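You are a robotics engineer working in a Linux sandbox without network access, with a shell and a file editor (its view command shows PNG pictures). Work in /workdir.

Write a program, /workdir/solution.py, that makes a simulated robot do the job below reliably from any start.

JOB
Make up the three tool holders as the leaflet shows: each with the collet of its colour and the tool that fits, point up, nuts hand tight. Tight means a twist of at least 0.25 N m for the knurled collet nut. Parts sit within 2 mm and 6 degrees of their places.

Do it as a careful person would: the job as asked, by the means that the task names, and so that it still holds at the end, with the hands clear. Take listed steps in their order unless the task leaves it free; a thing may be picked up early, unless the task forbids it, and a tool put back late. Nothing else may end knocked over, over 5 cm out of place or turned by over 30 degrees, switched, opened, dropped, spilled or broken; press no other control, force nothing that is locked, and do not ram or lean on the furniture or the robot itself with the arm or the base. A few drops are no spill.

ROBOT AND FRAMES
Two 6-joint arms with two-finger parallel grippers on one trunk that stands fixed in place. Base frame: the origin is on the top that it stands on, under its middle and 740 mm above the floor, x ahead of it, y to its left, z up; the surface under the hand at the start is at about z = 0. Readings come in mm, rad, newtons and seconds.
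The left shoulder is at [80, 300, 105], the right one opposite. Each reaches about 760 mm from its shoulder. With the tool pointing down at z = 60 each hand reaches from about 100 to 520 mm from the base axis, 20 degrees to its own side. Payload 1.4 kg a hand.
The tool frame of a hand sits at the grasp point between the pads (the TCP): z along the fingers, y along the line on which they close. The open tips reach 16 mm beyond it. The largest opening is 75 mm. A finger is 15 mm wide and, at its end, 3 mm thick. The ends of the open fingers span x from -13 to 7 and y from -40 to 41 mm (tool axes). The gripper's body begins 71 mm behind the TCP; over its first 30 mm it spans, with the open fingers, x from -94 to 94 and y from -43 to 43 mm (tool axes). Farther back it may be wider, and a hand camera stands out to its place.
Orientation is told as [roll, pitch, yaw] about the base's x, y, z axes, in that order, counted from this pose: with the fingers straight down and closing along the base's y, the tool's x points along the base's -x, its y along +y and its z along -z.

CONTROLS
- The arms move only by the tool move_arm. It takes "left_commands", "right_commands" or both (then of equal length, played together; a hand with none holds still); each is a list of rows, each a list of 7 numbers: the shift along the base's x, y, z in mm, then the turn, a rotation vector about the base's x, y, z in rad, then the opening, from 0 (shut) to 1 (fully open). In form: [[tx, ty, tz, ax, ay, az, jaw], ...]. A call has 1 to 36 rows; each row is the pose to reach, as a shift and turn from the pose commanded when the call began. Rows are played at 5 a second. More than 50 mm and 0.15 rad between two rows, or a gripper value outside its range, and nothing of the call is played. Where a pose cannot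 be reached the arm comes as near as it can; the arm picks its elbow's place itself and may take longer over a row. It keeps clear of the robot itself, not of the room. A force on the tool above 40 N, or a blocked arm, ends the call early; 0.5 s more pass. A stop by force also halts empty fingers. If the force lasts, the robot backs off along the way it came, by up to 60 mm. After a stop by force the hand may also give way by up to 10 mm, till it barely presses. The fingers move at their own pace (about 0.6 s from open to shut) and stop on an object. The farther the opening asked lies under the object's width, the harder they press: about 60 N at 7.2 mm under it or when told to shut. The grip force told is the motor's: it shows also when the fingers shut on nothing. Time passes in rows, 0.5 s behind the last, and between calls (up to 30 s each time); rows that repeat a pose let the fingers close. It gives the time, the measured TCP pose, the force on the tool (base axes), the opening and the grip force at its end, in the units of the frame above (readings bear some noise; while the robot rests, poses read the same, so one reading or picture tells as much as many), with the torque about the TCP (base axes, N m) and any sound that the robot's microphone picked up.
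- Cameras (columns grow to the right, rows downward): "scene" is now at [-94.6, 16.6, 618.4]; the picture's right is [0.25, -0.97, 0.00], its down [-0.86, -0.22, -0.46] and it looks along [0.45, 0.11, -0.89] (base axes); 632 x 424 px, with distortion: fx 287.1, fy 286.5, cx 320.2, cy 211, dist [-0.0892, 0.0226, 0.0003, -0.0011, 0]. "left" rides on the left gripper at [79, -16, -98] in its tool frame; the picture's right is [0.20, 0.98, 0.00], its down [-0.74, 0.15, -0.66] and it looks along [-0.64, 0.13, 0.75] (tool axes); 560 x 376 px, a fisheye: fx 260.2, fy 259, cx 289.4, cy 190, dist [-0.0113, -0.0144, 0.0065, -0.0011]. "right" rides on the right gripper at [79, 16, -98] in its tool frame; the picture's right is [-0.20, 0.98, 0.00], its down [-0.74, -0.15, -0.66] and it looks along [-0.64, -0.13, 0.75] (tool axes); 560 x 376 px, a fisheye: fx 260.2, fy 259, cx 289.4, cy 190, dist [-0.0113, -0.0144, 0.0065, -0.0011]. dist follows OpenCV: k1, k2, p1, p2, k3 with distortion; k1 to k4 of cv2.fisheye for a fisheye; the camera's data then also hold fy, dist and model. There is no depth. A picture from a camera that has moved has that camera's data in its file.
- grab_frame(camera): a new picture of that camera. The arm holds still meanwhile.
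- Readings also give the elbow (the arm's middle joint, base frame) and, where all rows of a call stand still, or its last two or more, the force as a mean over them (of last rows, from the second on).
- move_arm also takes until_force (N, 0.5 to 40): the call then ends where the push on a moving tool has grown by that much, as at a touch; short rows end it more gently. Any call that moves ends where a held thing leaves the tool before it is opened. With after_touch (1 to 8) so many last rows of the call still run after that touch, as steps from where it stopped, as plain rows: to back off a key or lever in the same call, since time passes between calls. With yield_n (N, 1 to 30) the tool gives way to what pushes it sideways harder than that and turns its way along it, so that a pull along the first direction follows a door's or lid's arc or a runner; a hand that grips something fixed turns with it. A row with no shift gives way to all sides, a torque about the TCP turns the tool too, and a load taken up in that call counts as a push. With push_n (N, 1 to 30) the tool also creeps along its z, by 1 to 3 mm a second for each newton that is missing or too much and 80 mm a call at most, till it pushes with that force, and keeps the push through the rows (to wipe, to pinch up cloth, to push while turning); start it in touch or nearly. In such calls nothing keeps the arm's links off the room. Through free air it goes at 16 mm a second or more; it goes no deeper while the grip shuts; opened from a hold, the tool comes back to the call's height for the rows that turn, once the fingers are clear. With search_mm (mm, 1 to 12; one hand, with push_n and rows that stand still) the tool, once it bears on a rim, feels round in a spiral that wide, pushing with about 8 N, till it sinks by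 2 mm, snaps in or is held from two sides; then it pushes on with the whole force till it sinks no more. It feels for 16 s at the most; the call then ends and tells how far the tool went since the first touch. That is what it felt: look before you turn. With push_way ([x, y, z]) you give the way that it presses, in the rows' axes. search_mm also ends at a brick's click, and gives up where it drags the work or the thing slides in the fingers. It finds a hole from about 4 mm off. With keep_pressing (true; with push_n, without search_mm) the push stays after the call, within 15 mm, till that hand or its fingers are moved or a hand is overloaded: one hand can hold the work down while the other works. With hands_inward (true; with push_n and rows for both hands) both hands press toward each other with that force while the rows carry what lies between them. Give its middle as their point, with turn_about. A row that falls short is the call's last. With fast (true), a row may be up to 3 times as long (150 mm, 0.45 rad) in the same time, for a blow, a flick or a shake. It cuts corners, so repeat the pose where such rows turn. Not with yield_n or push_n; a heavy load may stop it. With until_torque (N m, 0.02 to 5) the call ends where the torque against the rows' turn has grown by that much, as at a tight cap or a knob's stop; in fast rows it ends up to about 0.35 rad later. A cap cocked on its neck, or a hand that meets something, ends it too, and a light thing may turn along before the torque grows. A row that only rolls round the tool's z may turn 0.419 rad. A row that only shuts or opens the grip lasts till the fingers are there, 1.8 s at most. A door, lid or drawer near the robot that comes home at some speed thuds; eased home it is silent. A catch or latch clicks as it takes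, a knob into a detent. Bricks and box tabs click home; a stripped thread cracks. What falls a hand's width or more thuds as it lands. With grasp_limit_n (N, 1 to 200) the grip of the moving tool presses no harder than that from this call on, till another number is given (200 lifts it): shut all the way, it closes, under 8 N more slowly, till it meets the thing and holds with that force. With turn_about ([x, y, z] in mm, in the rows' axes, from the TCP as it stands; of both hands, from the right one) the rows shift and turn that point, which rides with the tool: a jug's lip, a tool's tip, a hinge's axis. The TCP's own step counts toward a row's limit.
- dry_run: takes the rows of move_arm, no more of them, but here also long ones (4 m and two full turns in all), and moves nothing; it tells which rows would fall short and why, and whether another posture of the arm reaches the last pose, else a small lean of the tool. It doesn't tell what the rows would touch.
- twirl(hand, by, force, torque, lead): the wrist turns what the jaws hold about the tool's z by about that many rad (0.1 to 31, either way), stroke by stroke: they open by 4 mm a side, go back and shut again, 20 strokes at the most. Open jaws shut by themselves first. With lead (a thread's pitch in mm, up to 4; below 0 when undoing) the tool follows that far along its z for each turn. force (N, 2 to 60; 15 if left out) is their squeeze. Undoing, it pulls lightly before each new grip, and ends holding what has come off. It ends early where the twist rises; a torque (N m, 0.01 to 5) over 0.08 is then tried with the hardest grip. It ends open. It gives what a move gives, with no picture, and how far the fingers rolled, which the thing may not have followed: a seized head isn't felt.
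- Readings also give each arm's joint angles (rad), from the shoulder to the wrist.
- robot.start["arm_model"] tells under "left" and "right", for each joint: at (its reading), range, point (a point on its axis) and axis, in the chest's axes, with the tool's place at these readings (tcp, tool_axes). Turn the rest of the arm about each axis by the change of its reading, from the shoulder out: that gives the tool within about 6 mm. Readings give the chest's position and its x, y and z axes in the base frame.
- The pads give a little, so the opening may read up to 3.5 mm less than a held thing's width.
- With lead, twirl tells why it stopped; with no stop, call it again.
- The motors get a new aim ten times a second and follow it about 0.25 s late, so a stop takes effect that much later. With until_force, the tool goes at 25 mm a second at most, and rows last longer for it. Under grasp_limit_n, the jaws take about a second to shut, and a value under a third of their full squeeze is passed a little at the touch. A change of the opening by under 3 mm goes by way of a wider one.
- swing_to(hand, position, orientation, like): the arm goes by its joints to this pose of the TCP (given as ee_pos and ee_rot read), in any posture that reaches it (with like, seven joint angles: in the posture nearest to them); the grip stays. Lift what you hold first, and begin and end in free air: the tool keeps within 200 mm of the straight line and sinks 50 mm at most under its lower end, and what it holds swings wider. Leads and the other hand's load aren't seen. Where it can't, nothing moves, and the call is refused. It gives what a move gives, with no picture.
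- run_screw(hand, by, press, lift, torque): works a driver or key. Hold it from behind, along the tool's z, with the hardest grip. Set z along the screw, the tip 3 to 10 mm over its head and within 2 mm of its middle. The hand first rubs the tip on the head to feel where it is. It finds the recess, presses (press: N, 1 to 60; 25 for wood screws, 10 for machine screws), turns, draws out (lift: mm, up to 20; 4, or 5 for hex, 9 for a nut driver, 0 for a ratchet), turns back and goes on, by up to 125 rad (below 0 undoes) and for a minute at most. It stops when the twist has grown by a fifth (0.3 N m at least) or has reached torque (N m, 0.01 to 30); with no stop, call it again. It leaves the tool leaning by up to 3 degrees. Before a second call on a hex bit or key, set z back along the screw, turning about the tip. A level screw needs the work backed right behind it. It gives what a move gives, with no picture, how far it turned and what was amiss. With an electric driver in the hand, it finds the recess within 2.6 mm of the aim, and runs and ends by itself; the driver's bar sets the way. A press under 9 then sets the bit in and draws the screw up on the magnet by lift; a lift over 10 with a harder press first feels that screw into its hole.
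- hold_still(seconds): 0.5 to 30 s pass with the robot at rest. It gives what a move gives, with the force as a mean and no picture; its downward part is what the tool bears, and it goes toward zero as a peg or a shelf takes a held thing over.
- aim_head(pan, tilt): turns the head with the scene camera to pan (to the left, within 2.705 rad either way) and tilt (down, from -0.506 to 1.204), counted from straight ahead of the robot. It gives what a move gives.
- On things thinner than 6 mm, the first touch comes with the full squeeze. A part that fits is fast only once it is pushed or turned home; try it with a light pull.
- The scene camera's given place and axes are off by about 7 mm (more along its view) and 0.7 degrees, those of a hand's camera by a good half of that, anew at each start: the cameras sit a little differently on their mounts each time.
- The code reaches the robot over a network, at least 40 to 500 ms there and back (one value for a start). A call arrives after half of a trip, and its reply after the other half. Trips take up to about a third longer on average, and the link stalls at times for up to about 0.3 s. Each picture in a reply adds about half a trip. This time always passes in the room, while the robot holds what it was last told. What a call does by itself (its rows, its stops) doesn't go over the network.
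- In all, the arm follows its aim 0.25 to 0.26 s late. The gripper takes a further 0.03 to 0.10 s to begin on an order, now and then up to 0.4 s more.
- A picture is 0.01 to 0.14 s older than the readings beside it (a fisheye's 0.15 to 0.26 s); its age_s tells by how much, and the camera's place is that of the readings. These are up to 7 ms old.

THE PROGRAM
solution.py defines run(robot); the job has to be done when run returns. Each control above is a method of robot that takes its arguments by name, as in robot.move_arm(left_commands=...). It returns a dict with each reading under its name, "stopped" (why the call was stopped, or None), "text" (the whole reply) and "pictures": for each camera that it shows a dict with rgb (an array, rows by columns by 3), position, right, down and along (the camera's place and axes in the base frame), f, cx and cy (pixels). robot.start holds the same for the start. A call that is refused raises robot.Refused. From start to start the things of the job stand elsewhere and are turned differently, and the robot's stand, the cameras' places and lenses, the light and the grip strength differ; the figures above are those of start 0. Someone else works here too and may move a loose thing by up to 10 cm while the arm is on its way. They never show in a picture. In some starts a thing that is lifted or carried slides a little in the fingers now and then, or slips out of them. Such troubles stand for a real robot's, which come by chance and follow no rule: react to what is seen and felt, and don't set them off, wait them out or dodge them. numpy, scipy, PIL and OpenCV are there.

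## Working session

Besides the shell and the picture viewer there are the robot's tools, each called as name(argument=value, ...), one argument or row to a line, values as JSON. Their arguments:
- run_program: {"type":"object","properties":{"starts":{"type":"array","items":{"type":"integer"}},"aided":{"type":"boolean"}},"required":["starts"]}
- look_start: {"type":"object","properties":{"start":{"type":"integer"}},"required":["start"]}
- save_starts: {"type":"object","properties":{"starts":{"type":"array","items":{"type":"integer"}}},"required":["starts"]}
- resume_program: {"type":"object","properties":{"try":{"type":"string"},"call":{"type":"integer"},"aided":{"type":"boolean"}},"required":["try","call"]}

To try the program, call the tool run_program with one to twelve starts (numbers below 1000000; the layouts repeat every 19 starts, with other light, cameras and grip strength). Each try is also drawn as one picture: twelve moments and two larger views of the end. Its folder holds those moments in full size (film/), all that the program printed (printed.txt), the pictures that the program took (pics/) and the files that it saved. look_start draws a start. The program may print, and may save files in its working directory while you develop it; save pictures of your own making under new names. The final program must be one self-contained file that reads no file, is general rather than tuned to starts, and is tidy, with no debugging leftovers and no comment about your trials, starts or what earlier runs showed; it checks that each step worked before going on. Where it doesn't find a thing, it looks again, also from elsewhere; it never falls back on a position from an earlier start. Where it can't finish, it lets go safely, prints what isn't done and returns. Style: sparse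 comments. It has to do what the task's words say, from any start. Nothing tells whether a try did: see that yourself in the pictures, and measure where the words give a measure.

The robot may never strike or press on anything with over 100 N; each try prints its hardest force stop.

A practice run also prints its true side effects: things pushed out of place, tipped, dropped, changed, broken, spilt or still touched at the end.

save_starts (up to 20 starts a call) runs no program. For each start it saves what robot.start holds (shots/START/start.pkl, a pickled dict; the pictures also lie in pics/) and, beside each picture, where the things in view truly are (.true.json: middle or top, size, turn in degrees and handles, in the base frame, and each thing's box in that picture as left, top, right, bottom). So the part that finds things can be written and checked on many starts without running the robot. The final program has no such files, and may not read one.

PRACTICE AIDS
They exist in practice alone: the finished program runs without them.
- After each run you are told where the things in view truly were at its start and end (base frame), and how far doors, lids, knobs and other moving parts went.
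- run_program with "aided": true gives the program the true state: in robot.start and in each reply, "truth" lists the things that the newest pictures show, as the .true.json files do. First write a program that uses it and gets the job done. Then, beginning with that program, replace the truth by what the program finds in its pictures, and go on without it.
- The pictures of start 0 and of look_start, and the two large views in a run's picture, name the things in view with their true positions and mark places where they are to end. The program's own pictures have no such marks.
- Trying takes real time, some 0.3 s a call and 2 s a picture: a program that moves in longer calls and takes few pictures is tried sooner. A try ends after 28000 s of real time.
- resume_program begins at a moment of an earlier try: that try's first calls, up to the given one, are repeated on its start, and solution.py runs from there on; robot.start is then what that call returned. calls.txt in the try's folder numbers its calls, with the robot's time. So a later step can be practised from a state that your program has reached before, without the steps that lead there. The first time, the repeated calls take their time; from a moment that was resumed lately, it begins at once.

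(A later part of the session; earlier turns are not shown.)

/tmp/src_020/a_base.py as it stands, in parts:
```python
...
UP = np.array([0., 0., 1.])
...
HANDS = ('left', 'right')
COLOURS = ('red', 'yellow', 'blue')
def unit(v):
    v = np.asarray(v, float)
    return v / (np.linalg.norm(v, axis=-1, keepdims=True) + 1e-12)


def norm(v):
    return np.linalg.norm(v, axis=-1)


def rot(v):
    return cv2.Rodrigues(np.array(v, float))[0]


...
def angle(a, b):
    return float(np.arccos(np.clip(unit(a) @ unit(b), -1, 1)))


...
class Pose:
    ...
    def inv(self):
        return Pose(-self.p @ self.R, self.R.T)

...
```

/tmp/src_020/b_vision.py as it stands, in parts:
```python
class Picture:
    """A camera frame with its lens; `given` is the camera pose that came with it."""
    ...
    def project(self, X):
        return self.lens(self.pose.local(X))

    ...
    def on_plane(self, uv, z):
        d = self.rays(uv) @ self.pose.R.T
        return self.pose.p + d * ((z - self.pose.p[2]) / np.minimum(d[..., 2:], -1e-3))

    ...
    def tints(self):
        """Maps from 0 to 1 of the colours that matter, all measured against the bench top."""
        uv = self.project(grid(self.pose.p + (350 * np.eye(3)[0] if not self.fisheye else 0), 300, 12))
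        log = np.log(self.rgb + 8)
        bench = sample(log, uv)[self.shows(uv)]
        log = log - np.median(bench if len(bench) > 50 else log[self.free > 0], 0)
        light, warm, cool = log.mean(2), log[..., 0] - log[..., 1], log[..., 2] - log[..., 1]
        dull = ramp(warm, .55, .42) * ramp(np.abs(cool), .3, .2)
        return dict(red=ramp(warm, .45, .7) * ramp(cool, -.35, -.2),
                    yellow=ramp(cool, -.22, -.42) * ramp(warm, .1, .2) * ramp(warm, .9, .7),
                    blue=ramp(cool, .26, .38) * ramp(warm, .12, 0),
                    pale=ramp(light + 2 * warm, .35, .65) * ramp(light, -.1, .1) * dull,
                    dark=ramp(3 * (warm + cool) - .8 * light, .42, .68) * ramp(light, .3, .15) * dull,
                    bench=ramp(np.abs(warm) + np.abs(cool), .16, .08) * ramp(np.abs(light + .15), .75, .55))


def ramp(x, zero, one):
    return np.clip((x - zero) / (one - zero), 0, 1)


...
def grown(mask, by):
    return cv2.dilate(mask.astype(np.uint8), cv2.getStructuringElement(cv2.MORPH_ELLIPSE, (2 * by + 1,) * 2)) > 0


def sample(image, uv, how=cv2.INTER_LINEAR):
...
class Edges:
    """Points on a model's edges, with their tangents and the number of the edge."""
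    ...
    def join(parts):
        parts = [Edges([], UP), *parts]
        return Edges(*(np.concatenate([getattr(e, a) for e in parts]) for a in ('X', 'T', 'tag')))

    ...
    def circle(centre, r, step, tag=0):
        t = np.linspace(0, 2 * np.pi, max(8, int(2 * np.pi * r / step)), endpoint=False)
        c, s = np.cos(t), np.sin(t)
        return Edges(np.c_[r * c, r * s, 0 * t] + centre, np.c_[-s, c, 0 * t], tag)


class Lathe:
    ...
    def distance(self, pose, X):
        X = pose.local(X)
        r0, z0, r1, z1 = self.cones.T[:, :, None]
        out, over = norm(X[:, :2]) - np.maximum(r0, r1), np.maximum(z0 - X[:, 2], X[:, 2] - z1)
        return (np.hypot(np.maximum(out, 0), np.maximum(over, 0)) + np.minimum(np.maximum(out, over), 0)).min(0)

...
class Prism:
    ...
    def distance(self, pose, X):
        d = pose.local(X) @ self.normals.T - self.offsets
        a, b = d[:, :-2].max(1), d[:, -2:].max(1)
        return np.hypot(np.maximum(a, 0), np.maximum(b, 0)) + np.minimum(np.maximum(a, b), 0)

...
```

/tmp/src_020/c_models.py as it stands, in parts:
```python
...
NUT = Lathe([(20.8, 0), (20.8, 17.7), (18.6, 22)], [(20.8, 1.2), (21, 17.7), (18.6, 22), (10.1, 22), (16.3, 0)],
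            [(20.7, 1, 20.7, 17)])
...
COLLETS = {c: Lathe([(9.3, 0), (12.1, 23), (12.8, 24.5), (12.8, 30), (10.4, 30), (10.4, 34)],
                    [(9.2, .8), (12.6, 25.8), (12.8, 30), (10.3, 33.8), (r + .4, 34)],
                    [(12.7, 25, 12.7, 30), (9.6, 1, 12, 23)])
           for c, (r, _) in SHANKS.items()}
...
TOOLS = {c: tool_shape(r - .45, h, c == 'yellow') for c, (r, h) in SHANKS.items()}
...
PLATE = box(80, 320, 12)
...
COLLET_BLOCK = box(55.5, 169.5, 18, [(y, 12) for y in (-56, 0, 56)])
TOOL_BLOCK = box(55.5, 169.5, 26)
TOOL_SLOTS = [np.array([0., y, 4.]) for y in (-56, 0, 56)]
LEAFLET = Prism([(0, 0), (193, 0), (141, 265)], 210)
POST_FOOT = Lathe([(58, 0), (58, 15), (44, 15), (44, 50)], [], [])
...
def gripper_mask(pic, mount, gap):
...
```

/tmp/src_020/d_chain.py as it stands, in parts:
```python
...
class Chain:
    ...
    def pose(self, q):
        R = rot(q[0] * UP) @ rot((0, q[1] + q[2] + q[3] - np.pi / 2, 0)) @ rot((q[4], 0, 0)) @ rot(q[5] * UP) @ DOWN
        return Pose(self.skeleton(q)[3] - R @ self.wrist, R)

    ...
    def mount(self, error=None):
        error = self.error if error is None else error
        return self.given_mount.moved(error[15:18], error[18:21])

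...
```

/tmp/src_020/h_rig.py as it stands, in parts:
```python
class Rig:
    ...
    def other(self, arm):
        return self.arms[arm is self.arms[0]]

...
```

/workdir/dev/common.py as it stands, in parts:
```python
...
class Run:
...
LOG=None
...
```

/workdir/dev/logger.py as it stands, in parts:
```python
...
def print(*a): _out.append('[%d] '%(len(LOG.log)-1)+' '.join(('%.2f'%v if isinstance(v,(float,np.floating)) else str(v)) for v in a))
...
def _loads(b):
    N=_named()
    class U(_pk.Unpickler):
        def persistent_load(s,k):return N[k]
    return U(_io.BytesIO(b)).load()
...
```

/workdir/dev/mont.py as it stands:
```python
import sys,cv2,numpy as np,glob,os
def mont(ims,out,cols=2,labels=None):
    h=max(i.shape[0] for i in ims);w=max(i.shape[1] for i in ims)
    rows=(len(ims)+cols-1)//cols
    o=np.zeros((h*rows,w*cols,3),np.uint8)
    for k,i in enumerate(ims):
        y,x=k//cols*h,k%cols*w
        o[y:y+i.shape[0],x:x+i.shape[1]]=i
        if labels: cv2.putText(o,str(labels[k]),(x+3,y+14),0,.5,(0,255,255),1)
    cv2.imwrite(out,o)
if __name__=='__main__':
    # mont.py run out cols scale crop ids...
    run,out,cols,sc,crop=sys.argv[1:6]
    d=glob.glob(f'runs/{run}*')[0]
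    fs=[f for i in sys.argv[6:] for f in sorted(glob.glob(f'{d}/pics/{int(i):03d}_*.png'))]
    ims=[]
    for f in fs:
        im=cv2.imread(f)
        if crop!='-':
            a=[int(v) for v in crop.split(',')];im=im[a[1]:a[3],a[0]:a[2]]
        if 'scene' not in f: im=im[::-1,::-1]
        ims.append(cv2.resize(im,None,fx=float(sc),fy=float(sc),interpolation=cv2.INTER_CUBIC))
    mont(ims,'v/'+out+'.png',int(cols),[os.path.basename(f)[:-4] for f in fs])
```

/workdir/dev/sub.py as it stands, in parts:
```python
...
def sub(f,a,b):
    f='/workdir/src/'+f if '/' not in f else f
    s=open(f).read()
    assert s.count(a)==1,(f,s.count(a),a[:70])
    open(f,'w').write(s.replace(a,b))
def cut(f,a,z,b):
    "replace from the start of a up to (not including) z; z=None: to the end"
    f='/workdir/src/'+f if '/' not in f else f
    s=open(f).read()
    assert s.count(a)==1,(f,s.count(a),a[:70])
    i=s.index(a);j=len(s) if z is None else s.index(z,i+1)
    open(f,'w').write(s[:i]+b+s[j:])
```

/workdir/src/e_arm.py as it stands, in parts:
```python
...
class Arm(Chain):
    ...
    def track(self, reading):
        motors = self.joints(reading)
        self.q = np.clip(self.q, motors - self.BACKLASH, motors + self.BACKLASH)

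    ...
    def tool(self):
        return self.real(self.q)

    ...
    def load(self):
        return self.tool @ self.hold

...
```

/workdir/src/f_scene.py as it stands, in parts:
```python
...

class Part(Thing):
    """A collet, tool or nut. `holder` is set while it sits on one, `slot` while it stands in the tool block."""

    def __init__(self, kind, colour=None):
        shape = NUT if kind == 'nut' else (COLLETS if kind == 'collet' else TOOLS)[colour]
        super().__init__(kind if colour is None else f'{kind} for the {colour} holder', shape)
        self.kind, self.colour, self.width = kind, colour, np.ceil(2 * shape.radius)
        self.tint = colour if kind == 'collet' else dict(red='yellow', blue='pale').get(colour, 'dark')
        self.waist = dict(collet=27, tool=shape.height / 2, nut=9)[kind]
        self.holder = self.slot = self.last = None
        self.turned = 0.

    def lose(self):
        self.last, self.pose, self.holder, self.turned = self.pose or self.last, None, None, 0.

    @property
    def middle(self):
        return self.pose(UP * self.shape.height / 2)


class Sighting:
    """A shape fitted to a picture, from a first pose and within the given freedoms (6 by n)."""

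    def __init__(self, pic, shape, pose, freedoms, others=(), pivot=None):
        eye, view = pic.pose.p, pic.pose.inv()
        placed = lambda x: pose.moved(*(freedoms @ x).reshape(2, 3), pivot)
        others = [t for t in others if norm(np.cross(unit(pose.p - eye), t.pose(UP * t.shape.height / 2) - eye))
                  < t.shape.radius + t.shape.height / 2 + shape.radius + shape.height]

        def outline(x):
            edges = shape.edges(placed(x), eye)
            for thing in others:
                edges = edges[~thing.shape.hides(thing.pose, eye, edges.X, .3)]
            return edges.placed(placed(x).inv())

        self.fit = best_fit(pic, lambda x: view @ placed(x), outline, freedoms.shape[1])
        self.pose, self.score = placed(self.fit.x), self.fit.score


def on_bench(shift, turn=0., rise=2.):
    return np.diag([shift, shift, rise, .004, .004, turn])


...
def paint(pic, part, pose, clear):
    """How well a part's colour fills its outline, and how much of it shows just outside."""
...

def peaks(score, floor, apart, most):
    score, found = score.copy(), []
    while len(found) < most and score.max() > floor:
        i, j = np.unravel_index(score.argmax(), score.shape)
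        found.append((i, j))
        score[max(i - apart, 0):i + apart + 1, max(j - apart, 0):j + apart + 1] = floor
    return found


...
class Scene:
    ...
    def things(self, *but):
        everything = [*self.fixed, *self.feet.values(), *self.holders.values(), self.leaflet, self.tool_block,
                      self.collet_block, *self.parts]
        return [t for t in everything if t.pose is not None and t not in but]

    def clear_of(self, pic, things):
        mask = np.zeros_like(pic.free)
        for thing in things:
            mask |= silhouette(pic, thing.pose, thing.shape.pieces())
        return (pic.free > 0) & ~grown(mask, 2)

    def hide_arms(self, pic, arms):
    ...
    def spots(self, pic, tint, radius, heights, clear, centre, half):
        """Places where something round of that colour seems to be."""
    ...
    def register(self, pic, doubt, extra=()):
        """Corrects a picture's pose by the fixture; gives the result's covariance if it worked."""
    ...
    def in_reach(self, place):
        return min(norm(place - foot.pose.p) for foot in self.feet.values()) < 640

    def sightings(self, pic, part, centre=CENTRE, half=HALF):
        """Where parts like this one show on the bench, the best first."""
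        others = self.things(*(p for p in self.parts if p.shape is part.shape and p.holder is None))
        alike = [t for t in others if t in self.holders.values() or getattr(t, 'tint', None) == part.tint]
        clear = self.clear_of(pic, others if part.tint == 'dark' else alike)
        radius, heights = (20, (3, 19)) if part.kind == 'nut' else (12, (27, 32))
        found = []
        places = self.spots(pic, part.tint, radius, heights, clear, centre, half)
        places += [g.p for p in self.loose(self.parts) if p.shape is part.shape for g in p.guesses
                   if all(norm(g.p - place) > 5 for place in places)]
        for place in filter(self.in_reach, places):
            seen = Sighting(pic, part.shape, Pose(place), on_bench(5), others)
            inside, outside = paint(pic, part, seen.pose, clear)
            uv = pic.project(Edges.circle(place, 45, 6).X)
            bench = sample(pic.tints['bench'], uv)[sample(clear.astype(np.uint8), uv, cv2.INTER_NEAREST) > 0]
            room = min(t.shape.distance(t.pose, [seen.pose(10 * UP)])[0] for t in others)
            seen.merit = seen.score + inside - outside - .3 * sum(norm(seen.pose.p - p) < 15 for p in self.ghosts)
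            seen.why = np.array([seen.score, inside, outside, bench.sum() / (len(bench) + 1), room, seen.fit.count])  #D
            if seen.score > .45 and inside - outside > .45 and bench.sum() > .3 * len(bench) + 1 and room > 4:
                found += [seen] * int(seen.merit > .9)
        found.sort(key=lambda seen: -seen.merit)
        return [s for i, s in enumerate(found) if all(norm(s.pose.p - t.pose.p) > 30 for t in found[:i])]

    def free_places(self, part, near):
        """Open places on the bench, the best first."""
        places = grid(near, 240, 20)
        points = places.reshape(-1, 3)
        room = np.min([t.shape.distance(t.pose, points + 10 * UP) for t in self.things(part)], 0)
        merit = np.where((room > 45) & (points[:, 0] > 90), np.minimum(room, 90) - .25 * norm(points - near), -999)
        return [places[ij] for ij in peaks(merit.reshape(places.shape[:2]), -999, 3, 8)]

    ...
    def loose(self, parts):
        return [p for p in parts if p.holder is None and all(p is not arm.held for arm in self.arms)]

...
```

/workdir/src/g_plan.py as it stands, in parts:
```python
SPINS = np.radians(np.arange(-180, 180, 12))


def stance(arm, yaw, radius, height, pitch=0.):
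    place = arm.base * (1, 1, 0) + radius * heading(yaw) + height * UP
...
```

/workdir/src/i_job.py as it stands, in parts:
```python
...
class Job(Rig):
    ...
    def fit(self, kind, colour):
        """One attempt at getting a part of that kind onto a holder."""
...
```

```bash
cd /workdir && cat > /tmp/a.py <<'E'
exec(open('dev/common.py').read())
for s in (0,1,2,3,4,6,7,10,12):
    d=f'runs/021_start{s}';E,_=pickle.load(open(d+'/extra.pkl','rb'))
    for kind,c,n0,n1,p,T,F in E:
        print(s,kind,c,n0,n1,p.round(),T and (np.array(T['centre']).astype(int).tolist(),T['tilt'],T['yaw']))
E
python3 /tmp/a.py | sort -k2,2 -s
```

```text
0 collet blue 61 67 [391. 228. 111.] ([396, 212, 12], 82, 37.0)
0 collet red 131 138 [205.  63.  83.] ([256, -66, 12], 82, -140.0)
0 collet yellow 200 206 [218. 158.  69.] ([210, 162, 17], 0, -95.0)
1 collet blue 92 98 [385. -32.  64.] ([402, -65, 12], 82, 38.0)
1 collet red 115 121 [219. -17. 115.] ([242, -101, 12], 82, 148.0)
1 collet yellow 138 145 [370.  52.  74.] ([371, 25, 12], 82, 174.0)
2 collet yellow 74 78 [ 232. -104.  107.] ([200, -44, 12], 82, 68.0)
2 collet blue 140 146 [ 342. -175.   69.] ([387, -233, 12], 82, 51.0)
2 collet red 206 213 [371.  16.  55.] ([374, 17, 17], 0, 68.0)
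3 collet yellow 34 40 [307.  26. 131.] ([308, 169, 12], 82, 34.0)
3 collet red 55 61 [314.  33. 129.] ([342, 176, 12], 82, 167.0)
3 collet blue 97 103 [ 289. -174.  114.] ([96, -38, 12], 82, 4.0)
4 collet yellow 35 41 [407. 160.  99.] ([428, 151, 12], 82, 54.0)
4 collet blue 157 163 [261. -59. 129.] ([256, -60, 17], 0, -18.0)
4 collet red 221 227 [244.  12. 137.] ([201, 44, 17], 180, 10.0)
6 collet red 60 66 [408. -52. 102.] ([432, -65, 12], 82, -74.0)
6 collet yellow 171 177 [ 374. -102.  109.] ([356, -134, 12], 82, 144.0)
6 collet blue 195 202 [193.  19.  89.] ([179, 54, 12], 82, -160.0)
7 collet blue 128 132 [220. -61. 123.] ([-15, -17, 12], 82, 121.0)
7 collet yellow 193 200 [ 291. -134.  125.] ([493, 141, 19], 142, -91.0)
7 collet red 215 221 [282. -81. 121.] ([430, -314, 12], 82, -140.0)
10 collet yellow 39 45 [430.  58. 129.] ([417, 66, 12], 82, 64.0)
10 collet blue 105 111 [173. -15.  90.] ([149, -21, 12], 82, 110.0)
10 collet red 170 176 [372.  24. 116.] ([375, 64, 12], 82, -4.0)
12 collet yellow 41 47 [297. 169. 119.] ([348, 235, 12], 82, 46.0)
12 collet red 89 95 [184.  73.  98.] ([183, 73, 17], 0, 25.0)
12 collet blue 113 119 [ 57. 494.  65.] ([38, 471, 12], 82, 140.0)
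0 nut yellow 109 116 [392.  88. 108.] ([205, -57, 11], 0, -43.0)
0 nut red 154 160 [248. 215. 101.] ([229, 331, 11], 180, 15.0)
0 nut blue 227 229 [385. 218. 447.] ([-53, 881, -729], 0, 109.0)
1 nut yellow 69 76 [497. 234.  94.] ([382, -238, 11], 0, 159.0)
1 nut red 188 194 [346. 107. 121.] ([362, 94, 11], 0, 5.0)
1 nut blue 232 234 [380. -61. 155.] ([303, -52, 33], 90, 168.0)
2 nut red 36 43 [166.  20. 123.] ([111, -65, 11], 0, -130.0)
2 nut blue 118 125 [  26. -482.   73.] ([167, 12, 11], 0, 93.0)
2 nut yellow 160 166 [ 142. -511.  107.] ([96, -520, 11], 0, -25.0)
3 nut yellow 76 83 [381. 170. 100.] ([180, -74, 11], 0, -174.0)
3 nut red 187 193 [326. 191. 117.] ([258, 300, 11], 180, 50.0)
3 nut blue 221 228 [404. 141.  37.] ([407, 133, 11], 0, 113.0)
4 nut red 101 108 [358. 125. 121.] ([426, -166, 11], 0, -111.0)
4 nut blue 177 181 [359.  22.  96.] ([418, 53, 11], 180, 71.0)
4 nut yellow 199 203 [321. -48. 137.] ([534, 73, 11], 180, -68.0)
6 nut blue 104 106 [ 195. -509.   96.] ([160, -255, 11], 0, 26.0)
6 nut red 145 151 [336. -92. 106.] ([130, -520, 11], 180, 89.0)
7 nut red 79 86 [142.  20. 111.] ([129, -30, 11], 0, -125.0)
7 nut yellow 150 156 [ 215. -153.  108.] ([189, -150, 11], 180, -92.0)
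7 nut blue 171 178 [143.  15.  97.] ([145, 22, 11], 0, -157.0)
10 nut yellow 84 91 [414.  -9. 125.] ([398, -8, 11], 0, -140.0)
10 nut red 194 200 [405.  74. 115.] ([423, 156, 11], 180, 39.0)
12 nut red 68 74 [431. 534.  59.] ([430, 532, 11], 0, -73.0)
12 nut blue 211 217 [ 365. -117.   96.] ([367, -114, 11], 0, -91.0)
12 nut yellow 233 241 [283. 156. 130.] ([256, -112, 21], 90, -131.0)
0 tool yellow 38 42 [367.   2. 113.] ([446, -98, 5], 90, -103.0)
0 tool blue 88 94 [ 363. -179.   73.] ([277, -146, 8], 88, 151.0)
0 tool red 178 185 [401. -60. 129.] ([387, -53, 33], 0, -96.0)
1 tool yellow 40 46 [ 208. -206.   77.] ([210, -209, 37], 0, -60.0)
1 tool blue 161 167 [ 244. -258.   95.] ([230, -222, 21], 67, -127.0)
1 tool red 210 216 [ 297. -271.  107.] ([301, -274, 33], 0, -37.0)
2 tool yellow 58 60 [ 314. -251.   91.] ([315, -251, 37], 0, -87.0)
2 tool blue 96 102 [ 287. -326.  100.] ([260, -378, 6], 90, 117.0)
2 tool red 186 192 [ 345. -217.  102.] ([347, -218, 33], 0, -72.0)
3 tool blue 118 124 [ 278. -354.   80.] ([270, -359, 42], 0, -23.0)
3 tool red 139 145 [ 315. -414.   72.] ([305, -420, 33], 0, -39.0)
3 tool yellow 163 169 [ 322. -231.  118.] ([317, -235, 49], 0, 19.0)
4 tool red 58 62 [ 301. -415.  111.] ([312, -417, 59], 0, -113.0)
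4 tool yellow 79 83 [ 339. -235.  108.] ([347, -236, 49], 0, -88.0)
4 tool blue 127 133 [ 317. -302.  100.] ([326, -303, 42], 0, -101.0)
6 tool red 38 44 [ 292. -581.   56.] ([285, -587, 33], 0, -76.0)
6 tool blue 82 88 [ 285. -445.   95.] ([279, -451, 42], 0, -60.0)
6 tool yellow 122 128 [ 258. -483.   78.] ([255, -493, 63], 0, -80.0)
7 tool yellow 36 42 [ 192. -407.   68.] ([186, -406, 63], 0, -109.0)
7 tool blue 57 63 [ 218. -402.   77.] ([238, -372, 6], 90, -43.0)
7 tool red 105 111 [ 174. -492.   61.] ([165, -490, 33], 0, -102.0)
10 tool yellow 62 68 [ 276. -251.  117.] ([203, -244, 5], 90, -91.0)
10 tool red 127 129 [ 368. -177.  122.] ([365, -177, 33], 0, -63.0)
10 tool blue 144 150 [ 266. -318.   95.] ([281, -369, 6], 90, -7.0)
12 tool blue 135 142 [164. -93.  84.] ([163, -95, 68], 0, -123.0)
12 tool red 163 170 [ 218. -102.   85.] ([248, -118, 4], 90, -128.0)
12 tool yellow 185 192 [188. -40. 110.] ([90, -80, 5], 90, 35.0)
```

```bash
cd /workdir && cat > dev/drops.py <<'E'
# collects the pictures of dropped parts -> /tmp/drops.pkl
exec(open('/workdir/dev/common.py').read())
out=[]
for s in (0,1,2,3,4,6,7,10,12):
    R=Run(f'021_start{s}/')
    for kind,c,n0,n1,p,T,F in R.extra:
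        if not T or T['centre'][2]<0:continue
        P=[]
        for i in range(n0,n1+1):
            if R.L[i][0]=='grab_frame':
                k=R.L[i][1]['camera'];P.append((i,k,R.L[i][2]['pictures'][k],R.states[i if i in R.states else i-1]))
        out.append(dict(s=s,kind=kind,c=c,last=p,T=T,F=F,P=P))
pickle.dump(out,open('/tmp/drops.pkl','wb'));print(len(out))
E
python3 dev/drops.py; cat >> dev/common.py <<'E'
def drop_pics(d):
    for i,c,data,state in d['P']:
        pic=Picture(data);J=_loads(state)
        if c!='scene':
            a=J.arms[HANDS.index(c)];a.track(pic.given@a.given_mount.inv());pic.pose=a.tool@a.mount();pic.free[grown(gripper_mask(pic,a.mount(),a.gap),3)]=0
            J.scene.hide_arms(pic,[b for b in J.arms if b is not a])
        else:J.scene.hide_arms(pic,J.arms);J.scene.register(pic,J.HEAD_DOUBT)
        yield i,pic,J,J.scene.fixture(np.array(d['T']['centre'])-d['F'])
E
cat > /tmp/a.py <<'E'
exec(open('dev/common.py').read())
D=pickle.load(open('/tmp/drops.pkl','rb'));ims=[];lab=[]
for d in D:
    if d['kind']=='tool' and (d['T']['tilt'] or d['c']=='blue'):
        for i,pic,J,p in list(drop_pics(d))[::2]:
            uv=pic.project(p);h=55*260/norm(p-pic.pose.p)
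            im=cv2.getRectSubPix(pic.rgb,(int(2*h),)*2,tuple(map(float,uv)))[...,::-1].astype(np.uint8);ims.append(cv2.resize(im,(180,180),interpolation=cv2.INTER_CUBIC));lab.append(f"{d['s']} {i} {d['T']['tilt']}")
mont(ims,'v/m.png',8,lab)
E
python3 /tmp/a.py
```

```text
Traceback (most recent call last):
  File "/workdir/dev/drops.py", line 5, in <module>
    R=Run(f'021_start{s}/')
  File "<string>", line 24, in __init__
NotADirectoryError: [Errno 20] Not a directory: 'runs/021_start0/calls.txt/log.pkl'
Traceback (most recent call last):
  File "/tmp/a.py", line 2, in <module>
    D=pickle.load(open('/tmp/drops.pkl','rb'));ims=[];lab=[]
                  ~~~~^^^^^^^^^^^^^^^^^^^^^^^
FileNotFoundError: [Errno 2] No such file or directory: '/tmp/drops.pkl'
```

View /workdir/v/m.png

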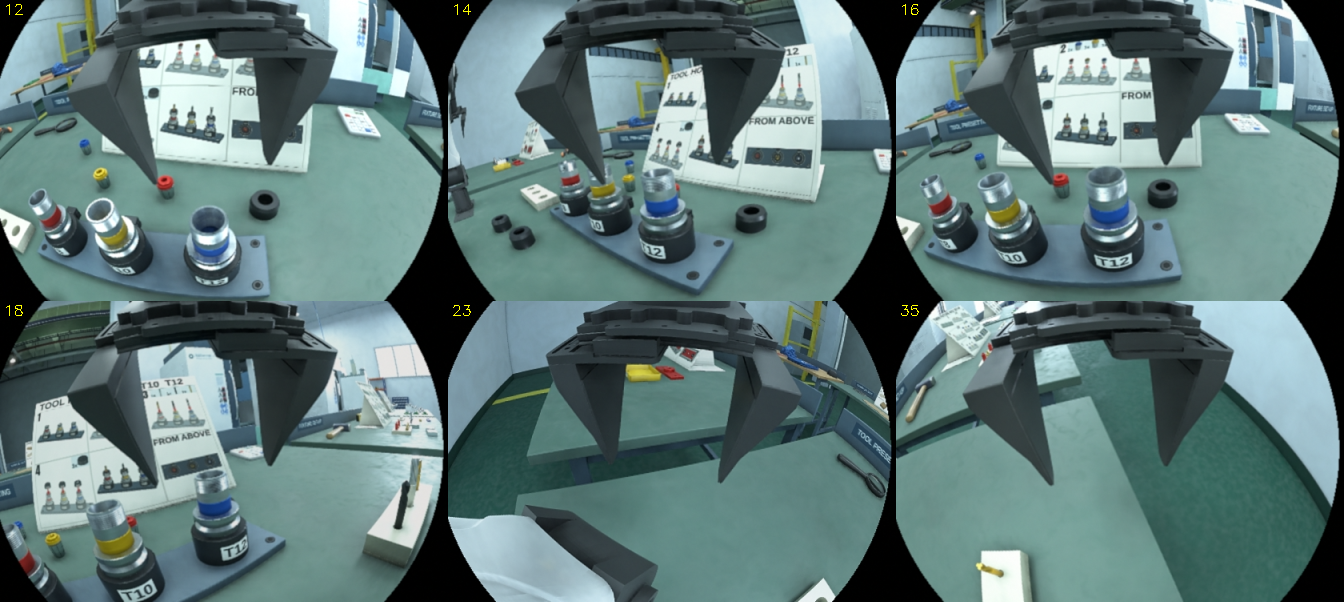

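```bash
cd /workdir && sed -i "s|Run(f'021_start{s}/')|Run(f'021_start{s}')|" dev/drops.py && python3 dev/drops.py && python3 /tmp/a.py
```

```text
78
```

View /workdir/v/m.png

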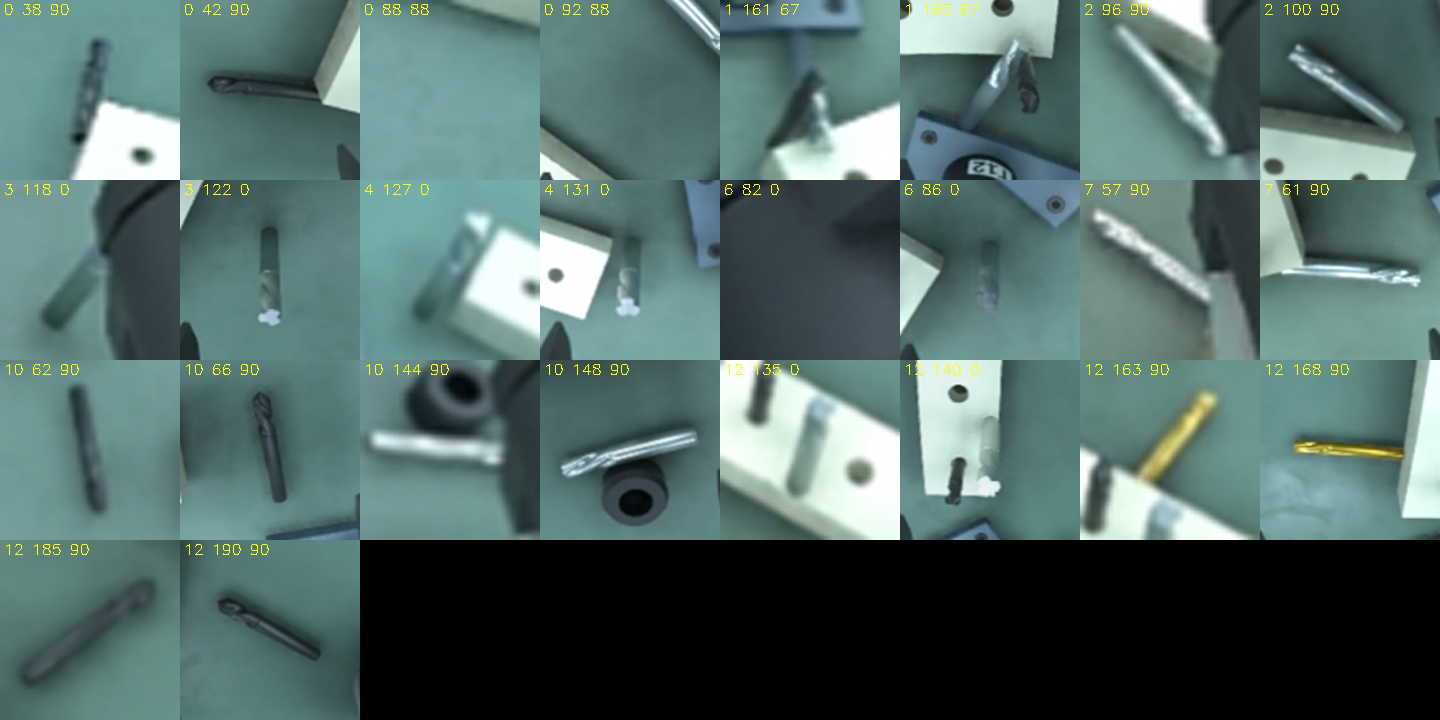

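```bash
cd /workdir && cat > /tmp/a.py <<'E'
exec(open('dev/common.py').read())
D=pickle.load(open('/tmp/drops.pkl','rb'));ims=[];lab=[]
for d in D:
    if d['kind']!='tool' and (d['T']['tilt']):
        for i,pic,J,p in list(drop_pics(d))[-1:]:
            uv=pic.project(p);h=40*260/norm(p-pic.pose.p)
            im=cv2.getRectSubPix(pic.rgb,(int(2*h),)*2,tuple(map(float,uv)))[...,::-1].astype(np.uint8);ims.append(cv2.resize(im,(170,170),interpolation=cv2.INTER_CUBIC));lab.append(f"{d['s']} {i} {d['T']['tilt']}")
mont(ims,'v/m.png',8,lab)
E
python3 /tmp/a.py
```

```text
(no output)
```

View /workdir/v/m.png

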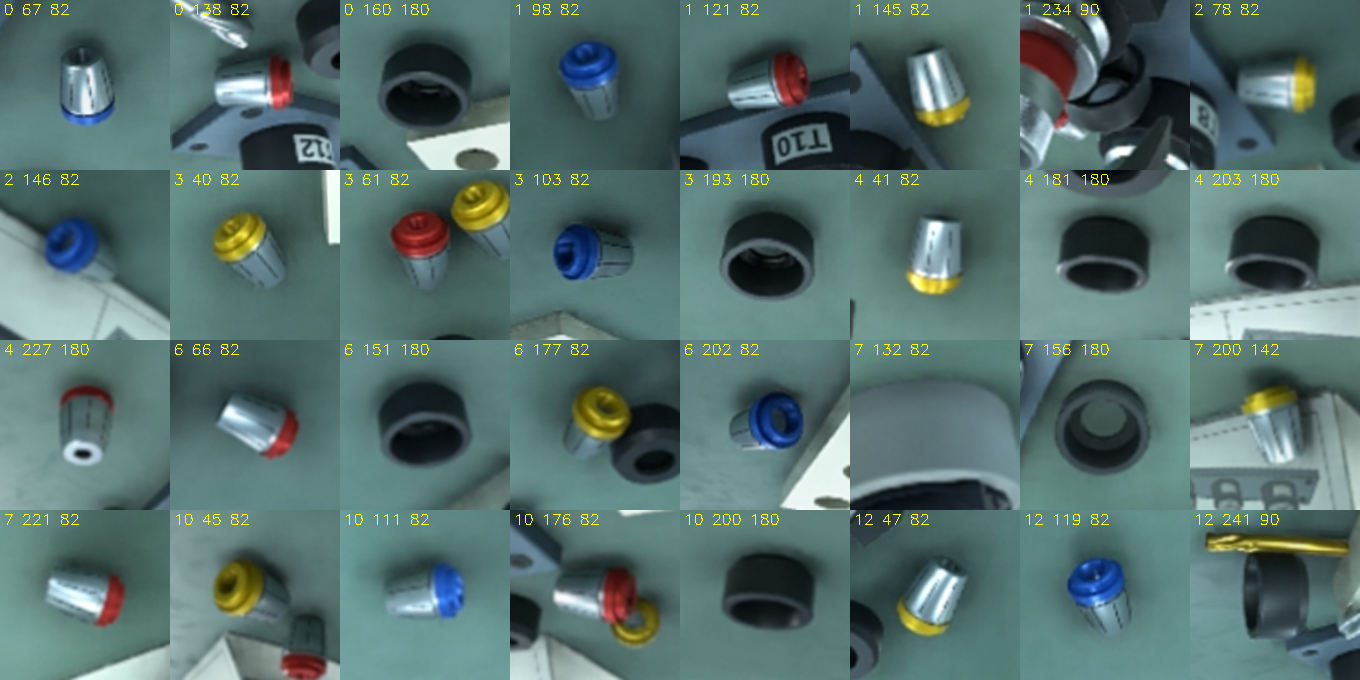

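```bash
cd /workdir && cp -r src /tmp/src_021 && cat > /tmp/e.py <<'E'
import sys;sys.path.insert(0,'dev')
from sub import *
sub('b_vision.py',"""        return dict(red=""","""        usual = cv2.medianBlur(np.clip(128 + 80 * light, 0, 255).astype(np.uint8), 45 if self.fisheye else 21)
        return dict(red=""")
sub('b_vision.py',"""                    bench=ramp(""","""                    shiny=ramp(np.abs(128 + 80 * light - usual), 3, 9) * ramp(light, -.9, -.7) * dull,
                    bench=ramp(""")
cut('f_scene.py','class Part(Thing):','class Sighting','''class Part(Thing):
    """A collet, tool or nut. `holder` is set while it sits on one, `slot` while it stands in the tool block."""

    def __init__(self, kind, colour=None):
        shape = NUT if kind == 'nut' else (COLLETS if kind == 'collet' else TOOLS)[colour]
        super().__init__(kind if colour is None else f'{kind} for the {colour} holder', shape)
        self.kind, self.colour, self.width = kind, colour, np.ceil(2 * shape.radius)
        self.tint = colour if kind == 'collet' else dict(red='yellow', blue='shiny').get(colour, 'dark')
        self.waist = UP * dict(collet=28, tool=shape.height / 2, nut=10)[kind]
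        self.tilts = dict(collet=(0, 1.44, np.pi), tool=(0, np.pi / 2), nut=(0, np.pi / 2, np.pi))[kind]
        self.holder = self.slot = self.last = None
        self.turned = 0.

    def lose(self):
        self.last, self.pose, self.holder, self.turned = self.pose or self.last, None, None, 0.

    @property
    def place(self):
        return self.pose(self.waist)

    def resting(self, place, axis=UP):
        """Its pose with the waist over a place that it stands or lies on, pointing about that way."""
        tilt = min(self.tilts, key=lambda tilt: abs(tilt - angle(axis, UP)))
        R = rot(UP * np.arctan2(axis[1], axis[0]) * (tilt == self.tilts[1])) @ rot((0, tilt, 0))
        return Pose(place - R @ self.waist * (1, 1, 0) - UP * (self.shape.profile @ R[2, ::2]).min(), R)

    @property
    def guesses(self):
        poses = [self.resting(self.place * (1, 1, 0) + z * UP, self.pose.z) for z in LEVELS if self.pose]
        return sorted(poses, key=lambda pose: norm(pose.p - self.pose.p))[:1]

    def freedoms(self, pose, shift, rise=2.):
        return on_bench(shift, shift * norm(pose.z[:2]) / self.shape.height, rise)


''')
sub('c_models.py',"LEAFLET =","LEVELS = (0, PLATE.height, COLLET_BLOCK.height, TOOL_BLOCK.height)\nLEAFLET =")
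sub('f_scene.py',"def peaks(",'''def fluting(pic, tool, pose):
    """From -1 to 1: how much rougher a tool at that pose looks near its point than near its other end."""
    across = unit(np.cross(pose.z, pose.p - pic.pose.p)) * tool.shape.radius * np.c_[[-.5, 0, .5]]
    lines = [pose(UP * np.arange(z, z + 17, 2)[:, None, None]) + across for z in (4, tool.shape.height - 21)]
    shank, point = (np.abs(np.diff(sample(pic.tone, pic.project(X)), axis=0)).mean() for X in lines)
    return (point - shank) / (point + shank + .1)


def peaks(''')
cut('f_scene.py','    def sightings(','    def free_places','''    def level(self, place):
        """Height of what a part would rest on there."""
        return max([0] + [t.shape.height for t in self.things() if t.shape in (PLATE, COLLET_BLOCK, TOOL_BLOCK)
                          and t.shape.distance(t.pose, [place * (1, 1, 0) + 6 * UP])[0] < 0])

    def fallen(self, pic, part, clear):
        """Poses in which a part, whichever way up, could explain a patch of its colour."""
        _, _, stats, middles = cv2.connectedComponentsWithStats(np.uint8((pic.tints[part.tint] > .5) & clear))
        scale = norm(pic.on_plane(middles, 12) - pic.pose.p) / pic.f[0]
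        usual = dict(collet=350, tool=.8 * part.width * part.shape.height, nut=1300)[part.kind]
        odd = np.abs(np.log(stats[:, cv2.CC_STAT_AREA] * scale ** 2 / usual))
        patches = [middles[i] for i in np.argsort(odd) if odd[i] < 1.6 and self.in_reach(pic.on_plane(middles[i], 12))]
        for uv in patches[:5]:
            poses = []
            for axis, z in product([UP, -UP, *map(heading, SPINS[::1 if part.kind == 'tool' else 2])], LEVELS):
                place = pic.on_plane(uv, part.resting(z * UP, axis)(part.waist)[2]) * (1, 1, 0)
                poses += [part.resting(place + z * UP, axis)] * int(self.level(place) == z)
            fills = np.array([np.subtract(*paint(pic, part, pose, clear)) for pose in poses])
            yield from (poses[i] for i in np.argsort(-fills)[:10] if fills[i] > max(.25, .6 * fills.max()))

    def sightings(self, pic, parts, centre=CENTRE, half=HALF):
        """Where loose parts of one shape show, the best first."""
        part, others = parts[0], self.things(*parts)
        alike = [t for t in others if t in self.holders.values() or getattr(t, 'tint', None) == part.tint]
        bare = self.clear_of(pic, others)
        clear = self.clear_of(pic, alike) if part.tint in COLOURS else bare
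        astray = any(p.last and (pic.fisheye or not p.pose) for p in parts)
        guesses = list(self.fallen(pic, part, clear)) if astray else []
        if part.kind != 'tool':
            radius, heights = (20, (3, 19)) if part.kind == 'nut' else (12, (27, 32))
            guesses += [part.resting(place, axis) for axis in (UP, -UP)[:1 + (astray and part.kind == 'nut')]
                        for place in self.spots(pic, part.tint, radius, heights, clear, centre, half)]
        guesses += [g for p in parts for g in p.guesses if all(norm(g.p - other.p) > 5 for other in guesses)]
        found = []
        for guess in (g for g in guesses if self.in_reach(g.p)):
            seen = Sighting(pic, part.shape, guess, part.freedoms(guess, 5), others, guess(part.waist))
            seen.place, fill = seen.pose(part.waist), np.subtract(*paint(pic, part, seen.pose, clear))
            uv = pic.project(Edges.circle(seen.place * (1, 1, 0), 45, 6).X)
            bench = sample(pic.tints['bench'], uv)[sample(bare.astype(np.uint8), uv, cv2.INTER_NEAREST) > 0]
            room = min(t.shape.distance(t.pose, [seen.pose(10 * UP)])[0] for t in others)
            seen.merit = seen.score + fill - .3 * sum(norm(seen.place - p) < 15 for p in self.ghosts)
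            seen.merit += .3 * fluting(pic, part, seen.pose) if part.kind == 'tool' else 0
            seen.why = np.array([seen.score, fill, bench.sum() / (len(bench) + 1), room, seen.fit.count])  #D
            LOG is None and TRIED.append(seen)  #D
            if min(seen.score, fill) > .45 and seen.merit > .9 and bench.sum() > .3 * len(bench) + 1 and room > 2:
                found.append(seen)
        found.sort(key=lambda seen: -seen.merit)
        return [s for i, s in enumerate(found) if all(angle(s.place - pic.pose.p, t.place - pic.pose.p)
                                                      > 20 / norm(s.place - pic.pose.p) for t in found[:i])]

''')
sub('g_plan.py',"SPINS = np.radians(np.arange(-180, 180, 12))\n\n\n","")
sub('a_base.py',"HANDS =","SPINS = np.radians(np.arange(-180, 180, 12))\nHANDS =")
E
python3 /tmp/e.py; echo "TRIED=[]" >> dev/common.py
cat >> dev/common.py <<'E'
def upgrade(J):
    for p in J.scene.parts:
        n=Part(p.kind,p.colour)
        for k in ('tint','waist','tilts'):setattr(p,k,getattr(n,k))
    return J
E
cat > dev/t_drop.py <<'E'
exec(open('/workdir/dev/common.py').read())
import time
D=pickle.load(open('/tmp/drops.pkl','rb'));kind=sys.argv[1];n=np.zeros((2,3),int);t0=time.time()
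for d in D:
    if d['kind']!=kind:continue
    o=[]
    for i,pic,J,p in drop_pics(d):
        S=upgrade(J).scene;part=min((q for q in S.parts if q.holder=='gone' and q.kind==kind),key=lambda q:norm(q.last.p-d['last']));part.holder=None
        S.fixed=[t for t in S.fixed if 'junk' not in t.name or kind!='collet' and norm((t.pose.p-p)[:2])>45]
        parts=S.loose([q for q in S.parts if q.shape is part.shape]);TRIED.clear()
        F=S.sightings(pic,parts);mid=lambda f:f.pose(UP*part.shape.height/2)
        F=[f for f in F if all(norm(f.pose.p-q.pose.p)>15 or angle(f.pose.z,UP)>.5 for q in parts if q.pose)]
        if not F:
            near=sorted((f for f in TRIED if norm(mid(f)-p)<15),key=lambda f:-f.merit);o.append(f'{i}:-'+(str(near[0].why.round(2)) if near else ''));n[int(pic.fisheye),1]+=1
        else:
            f=F[0];t=np.degrees(angle(f.pose.z,UP));e=norm(mid(f)-p);ok=abs(t-d['T']['tilt'])<20 and e<15;n[int(pic.fisheye),0 if ok else 2]+=1
            o.append(f"{i}:{'' if ok else 'BAD t%d '%t}e{e:.0f} m{f.merit:.2f}"+(f" h{np.degrees(np.arctan2(f.pose.z[1],f.pose.z[0])):.0f}" if 50<t<120 else ''))
    print(d['s'],d['c'][0],d['T']['tilt'],int(d['T']['centre'][2]),' | '.join(o))
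print(n,(time.time()-t0)/n.sum())
E
python3 dev/t_drop.py collet > /tmp/o1 & python3 dev/t_drop.py nut > /tmp/o2; wait; cat /tmp/o1 /tmp/o2
```

```text
0 b 82 12 61:e1 m1.17 h-61 | 63:- | 65:e1 m1.21 h-56 | 67:-
0 r 82 12 131:BAD t82 e23 m1.34 h-35 | 133:e2 m1.54 h138 | 136:e1 m1.36 h135 | 138:e1 m1.37 h135
0 y 0 17 200:e0 m1.72 | 202:e2 m1.55 | 204:e1 m1.63 | 206:e1 m1.66
1 b 82 12 92:-[ 0.57  0.43  0.97 54.97 15.86] | 94:e1 m1.43 h-69 | 96:e1 m1.32 h-69 | 98:e2 m1.51 h-70
1 r 82 12 115:e2 m1.27 h83 | 117:e1 m1.41 h95 | 119:e3 m1.09 h95 | 121:e1 m1.50 h95
1 y 82 12 138:- | 140:e1 m1.53 h-104 | 143:-[ 0.55  0.29  0.96 22.34 51.17] | 145:e0 m1.08 h-102
2 y 82 12 74:e2 m1.43 h162 | 76:e2 m1.44 h161 | 78:e2 m1.35 h161
2 b 82 12 140:-[ 0.63  0.44  0.82  5.74 25.85] | 142:-[ 0.44  0.56  0.97 14.82 42.4 ] | 144:-[ 0.38  0.68  0.97 10.58 38.2 ] | 146:e1 m1.40 h-96
2 r 0 17 206:BAD t179 e18 m1.57 | 208:e1 m1.48 | 211:e1 m1.68 | 213:e1 m1.66
3 y 82 12 34:e4 m1.27 h-59 | 36:e1 m1.58 h-73 | 38:e1 m1.08 h-77 | 40:e2 m1.47 h-73
3 r 82 12 55:e13 m1.17 h-10 | 57:e1 m1.41 h-96 | 59:e1 m1.24 h-97 | 61:e1 m1.50 h-98
3 b 82 12 97:BAD t82 e164 m1.21 h89 | 99:- | 101:e1 m1.46 h-77 | 103:e2 m1.58 h-76
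4 y 82 12 35:- | 37:- | 39:- | 41:-[ 0.53  0.42  0.98 91.11 54.24]
4 b 0 17 157:e1 m1.45 | 159:e2 m1.54 | 161:e1 m1.65 | 163:e1 m1.47
4 r 180 17 221:- | 223:- | 225:- | 227:-
6 r 82 12 60:- | 62:-[ 0.49  0.3   0.98 38.84 44.98] | 64:-[ 0.53  0.34  0.98 38.55 50.67] | 66:e2 m0.96 h3
6 y 82 12 171:e1 m1.34 h-130 | 173:e1 m1.45 h-127 | 175:e1 m1.45 h-125 | 177:e1 m1.54 h-127
6 b 82 12 195:e3 m1.03 h82 | 197:-[ 0.52  0.39  0.96 32.02 48.05] | 200:e0 m1.44 h66 | 202:e1 m1.49 h64
7 b 82 12 128:- | 130:- | 132:-
7 y 142 19 193:-[ 0.36  0.3   0.97 11.06 13.82] | 195:- | 198:-[ 0.45  0.35  0.95  0.86 49.95] | 200:-[ 0.31  0.5   0.92 16.67 30.12]
7 r 82 12 215:BAD t82 e20 m1.32 h-60 | 217:- | 219:e2 m1.43 h121 | 221:e2 m1.02 h124
10 y 82 12 39:e5 m1.30 h132 | 41:e2 m1.39 h161 | 43:e2 m1.43 h161 | 45:e4 m1.48 h158
10 b 82 12 105:e1 m1.32 h-154 | 107:e1 m1.47 h-155 | 109:e1 m1.50 h-156 | 111:e1 m1.33 h-157
10 r 82 12 170:-[ 0.58  0.44  0.84 31.99 19.75] | 172:e2 m1.41 h82 | 174:e1 m1.33 h81 | 176:e1 m1.36 h82
12 y 82 12 41:e2 m1.36 h-59 | 43:e2 m1.45 h-60 | 45:e1 m1.50 h-62 | 47:-[ 0.61  0.38  0.97 42.27 59.31]
12 r 0 17 89:e1 m1.62 | 91:e0 m1.60 | 93:e1 m1.58 | 95:e1 m1.57
12 b 82 12 113:e1 m1.48 h-128 | 115:e2 m1.47 h-127 | 117:e2 m1.48 h-127 | 119:e3 m1.50 h-131
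[[14  9  4]
 [57 22  0]] 0.7130050659179688
0 y 0 11 109:e1 m1.46 | 111:e1 m1.59 | 114:e1 m1.76 | 116:e1 m1.73
0 r 180 11 154:e1 m1.78 | 156:e2 m1.62 | 158:e3 m1.59 | 160:e1 m1.65
1 y 0 11 69:e1 m1.31 | 71:- | 74:e1 m1.52 | 76:e2 m1.70
1 r 0 11 188:e1 m1.66 | 190:e1 m1.71 | 192:e1 m1.75 | 194:e1 m1.71
1 b 90 33 232:- | 234:-
2 r 0 11 36:e1 m1.56 | 38:e1 m1.82 | 41:e1 m1.58 | 43:e3 m1.48
2 b 0 11 118:e1 m1.55 | 120:- | 123:e0 m1.74 | 125:e2 m1.68
2 y 0 11 160:e1 m1.46 | 162:e1 m1.67 | 164:e2 m1.63 | 166:e1 m1.60
3 y 0 11 76:e0 m1.53 | 78:- | 81:e1 m1.72 | 83:e1 m1.79
3 r 180 11 187:e1 m1.77 | 189:e2 m1.71 | 191:e2 m1.67 | 193:e2 m1.61
3 b 0 11 221:e1 m1.71 | 223:e1 m1.80 | 226:e1 m1.82 | 228:e2 m1.78
4 r 0 11 101:e2 m1.39 | 103:e1 m1.65 | 106:e1 m1.70 | 108:e1 m1.71
4 b 180 11 177:e2 m1.55 | 179:e0 m1.68 | 181:e1 m1.69
4 y 180 11 199:e5 m1.48 | 201:e1 m1.61 | 203:e2 m1.66
6 b 0 11 104:BAD t179 e267 m1.76 | 106:BAD t179 e266 m1.65
6 r 180 11 145:e1 m1.76 | 147:- | 149:e1 m1.66 | 151:e1 m1.69
7 r 0 11 79:e1 m1.45 | 81:e1 m1.65 | 84:e1 m1.41 | 86:BAD t90 e243 m1.63 h-126
7 y 180 11 150:e1 m1.70 | 152:e2 m1.62 | 154:e1 m1.53 | 156:e2 m1.45
7 b 0 11 171:e1 m1.47 | 173:e1 m1.78 | 176:e2 m1.66 | 178:e1 m1.78
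10 y 0 11 84:BAD t179 e152 m1.49 | 86:e1 m1.66 | 89:e1 m1.65 | 91:e1 m1.60
10 r 180 11 194:e2 m1.51 | 196:e1 m1.55 | 198:e1 m1.54 | 200:e2 m1.69
12 r 0 11 68:-[  0.41   0.47   0.43 166.73  16.21] | 70:e2 m1.77 | 72:e2 m1.74 | 74:e2 m1.72
12 b 0 11 211:e1 m1.67 | 213:e1 m1.73 | 215:e1 m1.74 | 217:e1 m1.73
12 y 90 21 233:e1 m1.50 h141 | 235:- | 239:-[ 0.21  0.72  0.9  34.57 37.9 ] | 241:e2 m1.38 h139
[[20  2  2]
 [57  7  2]] 1.8009169048733182
```

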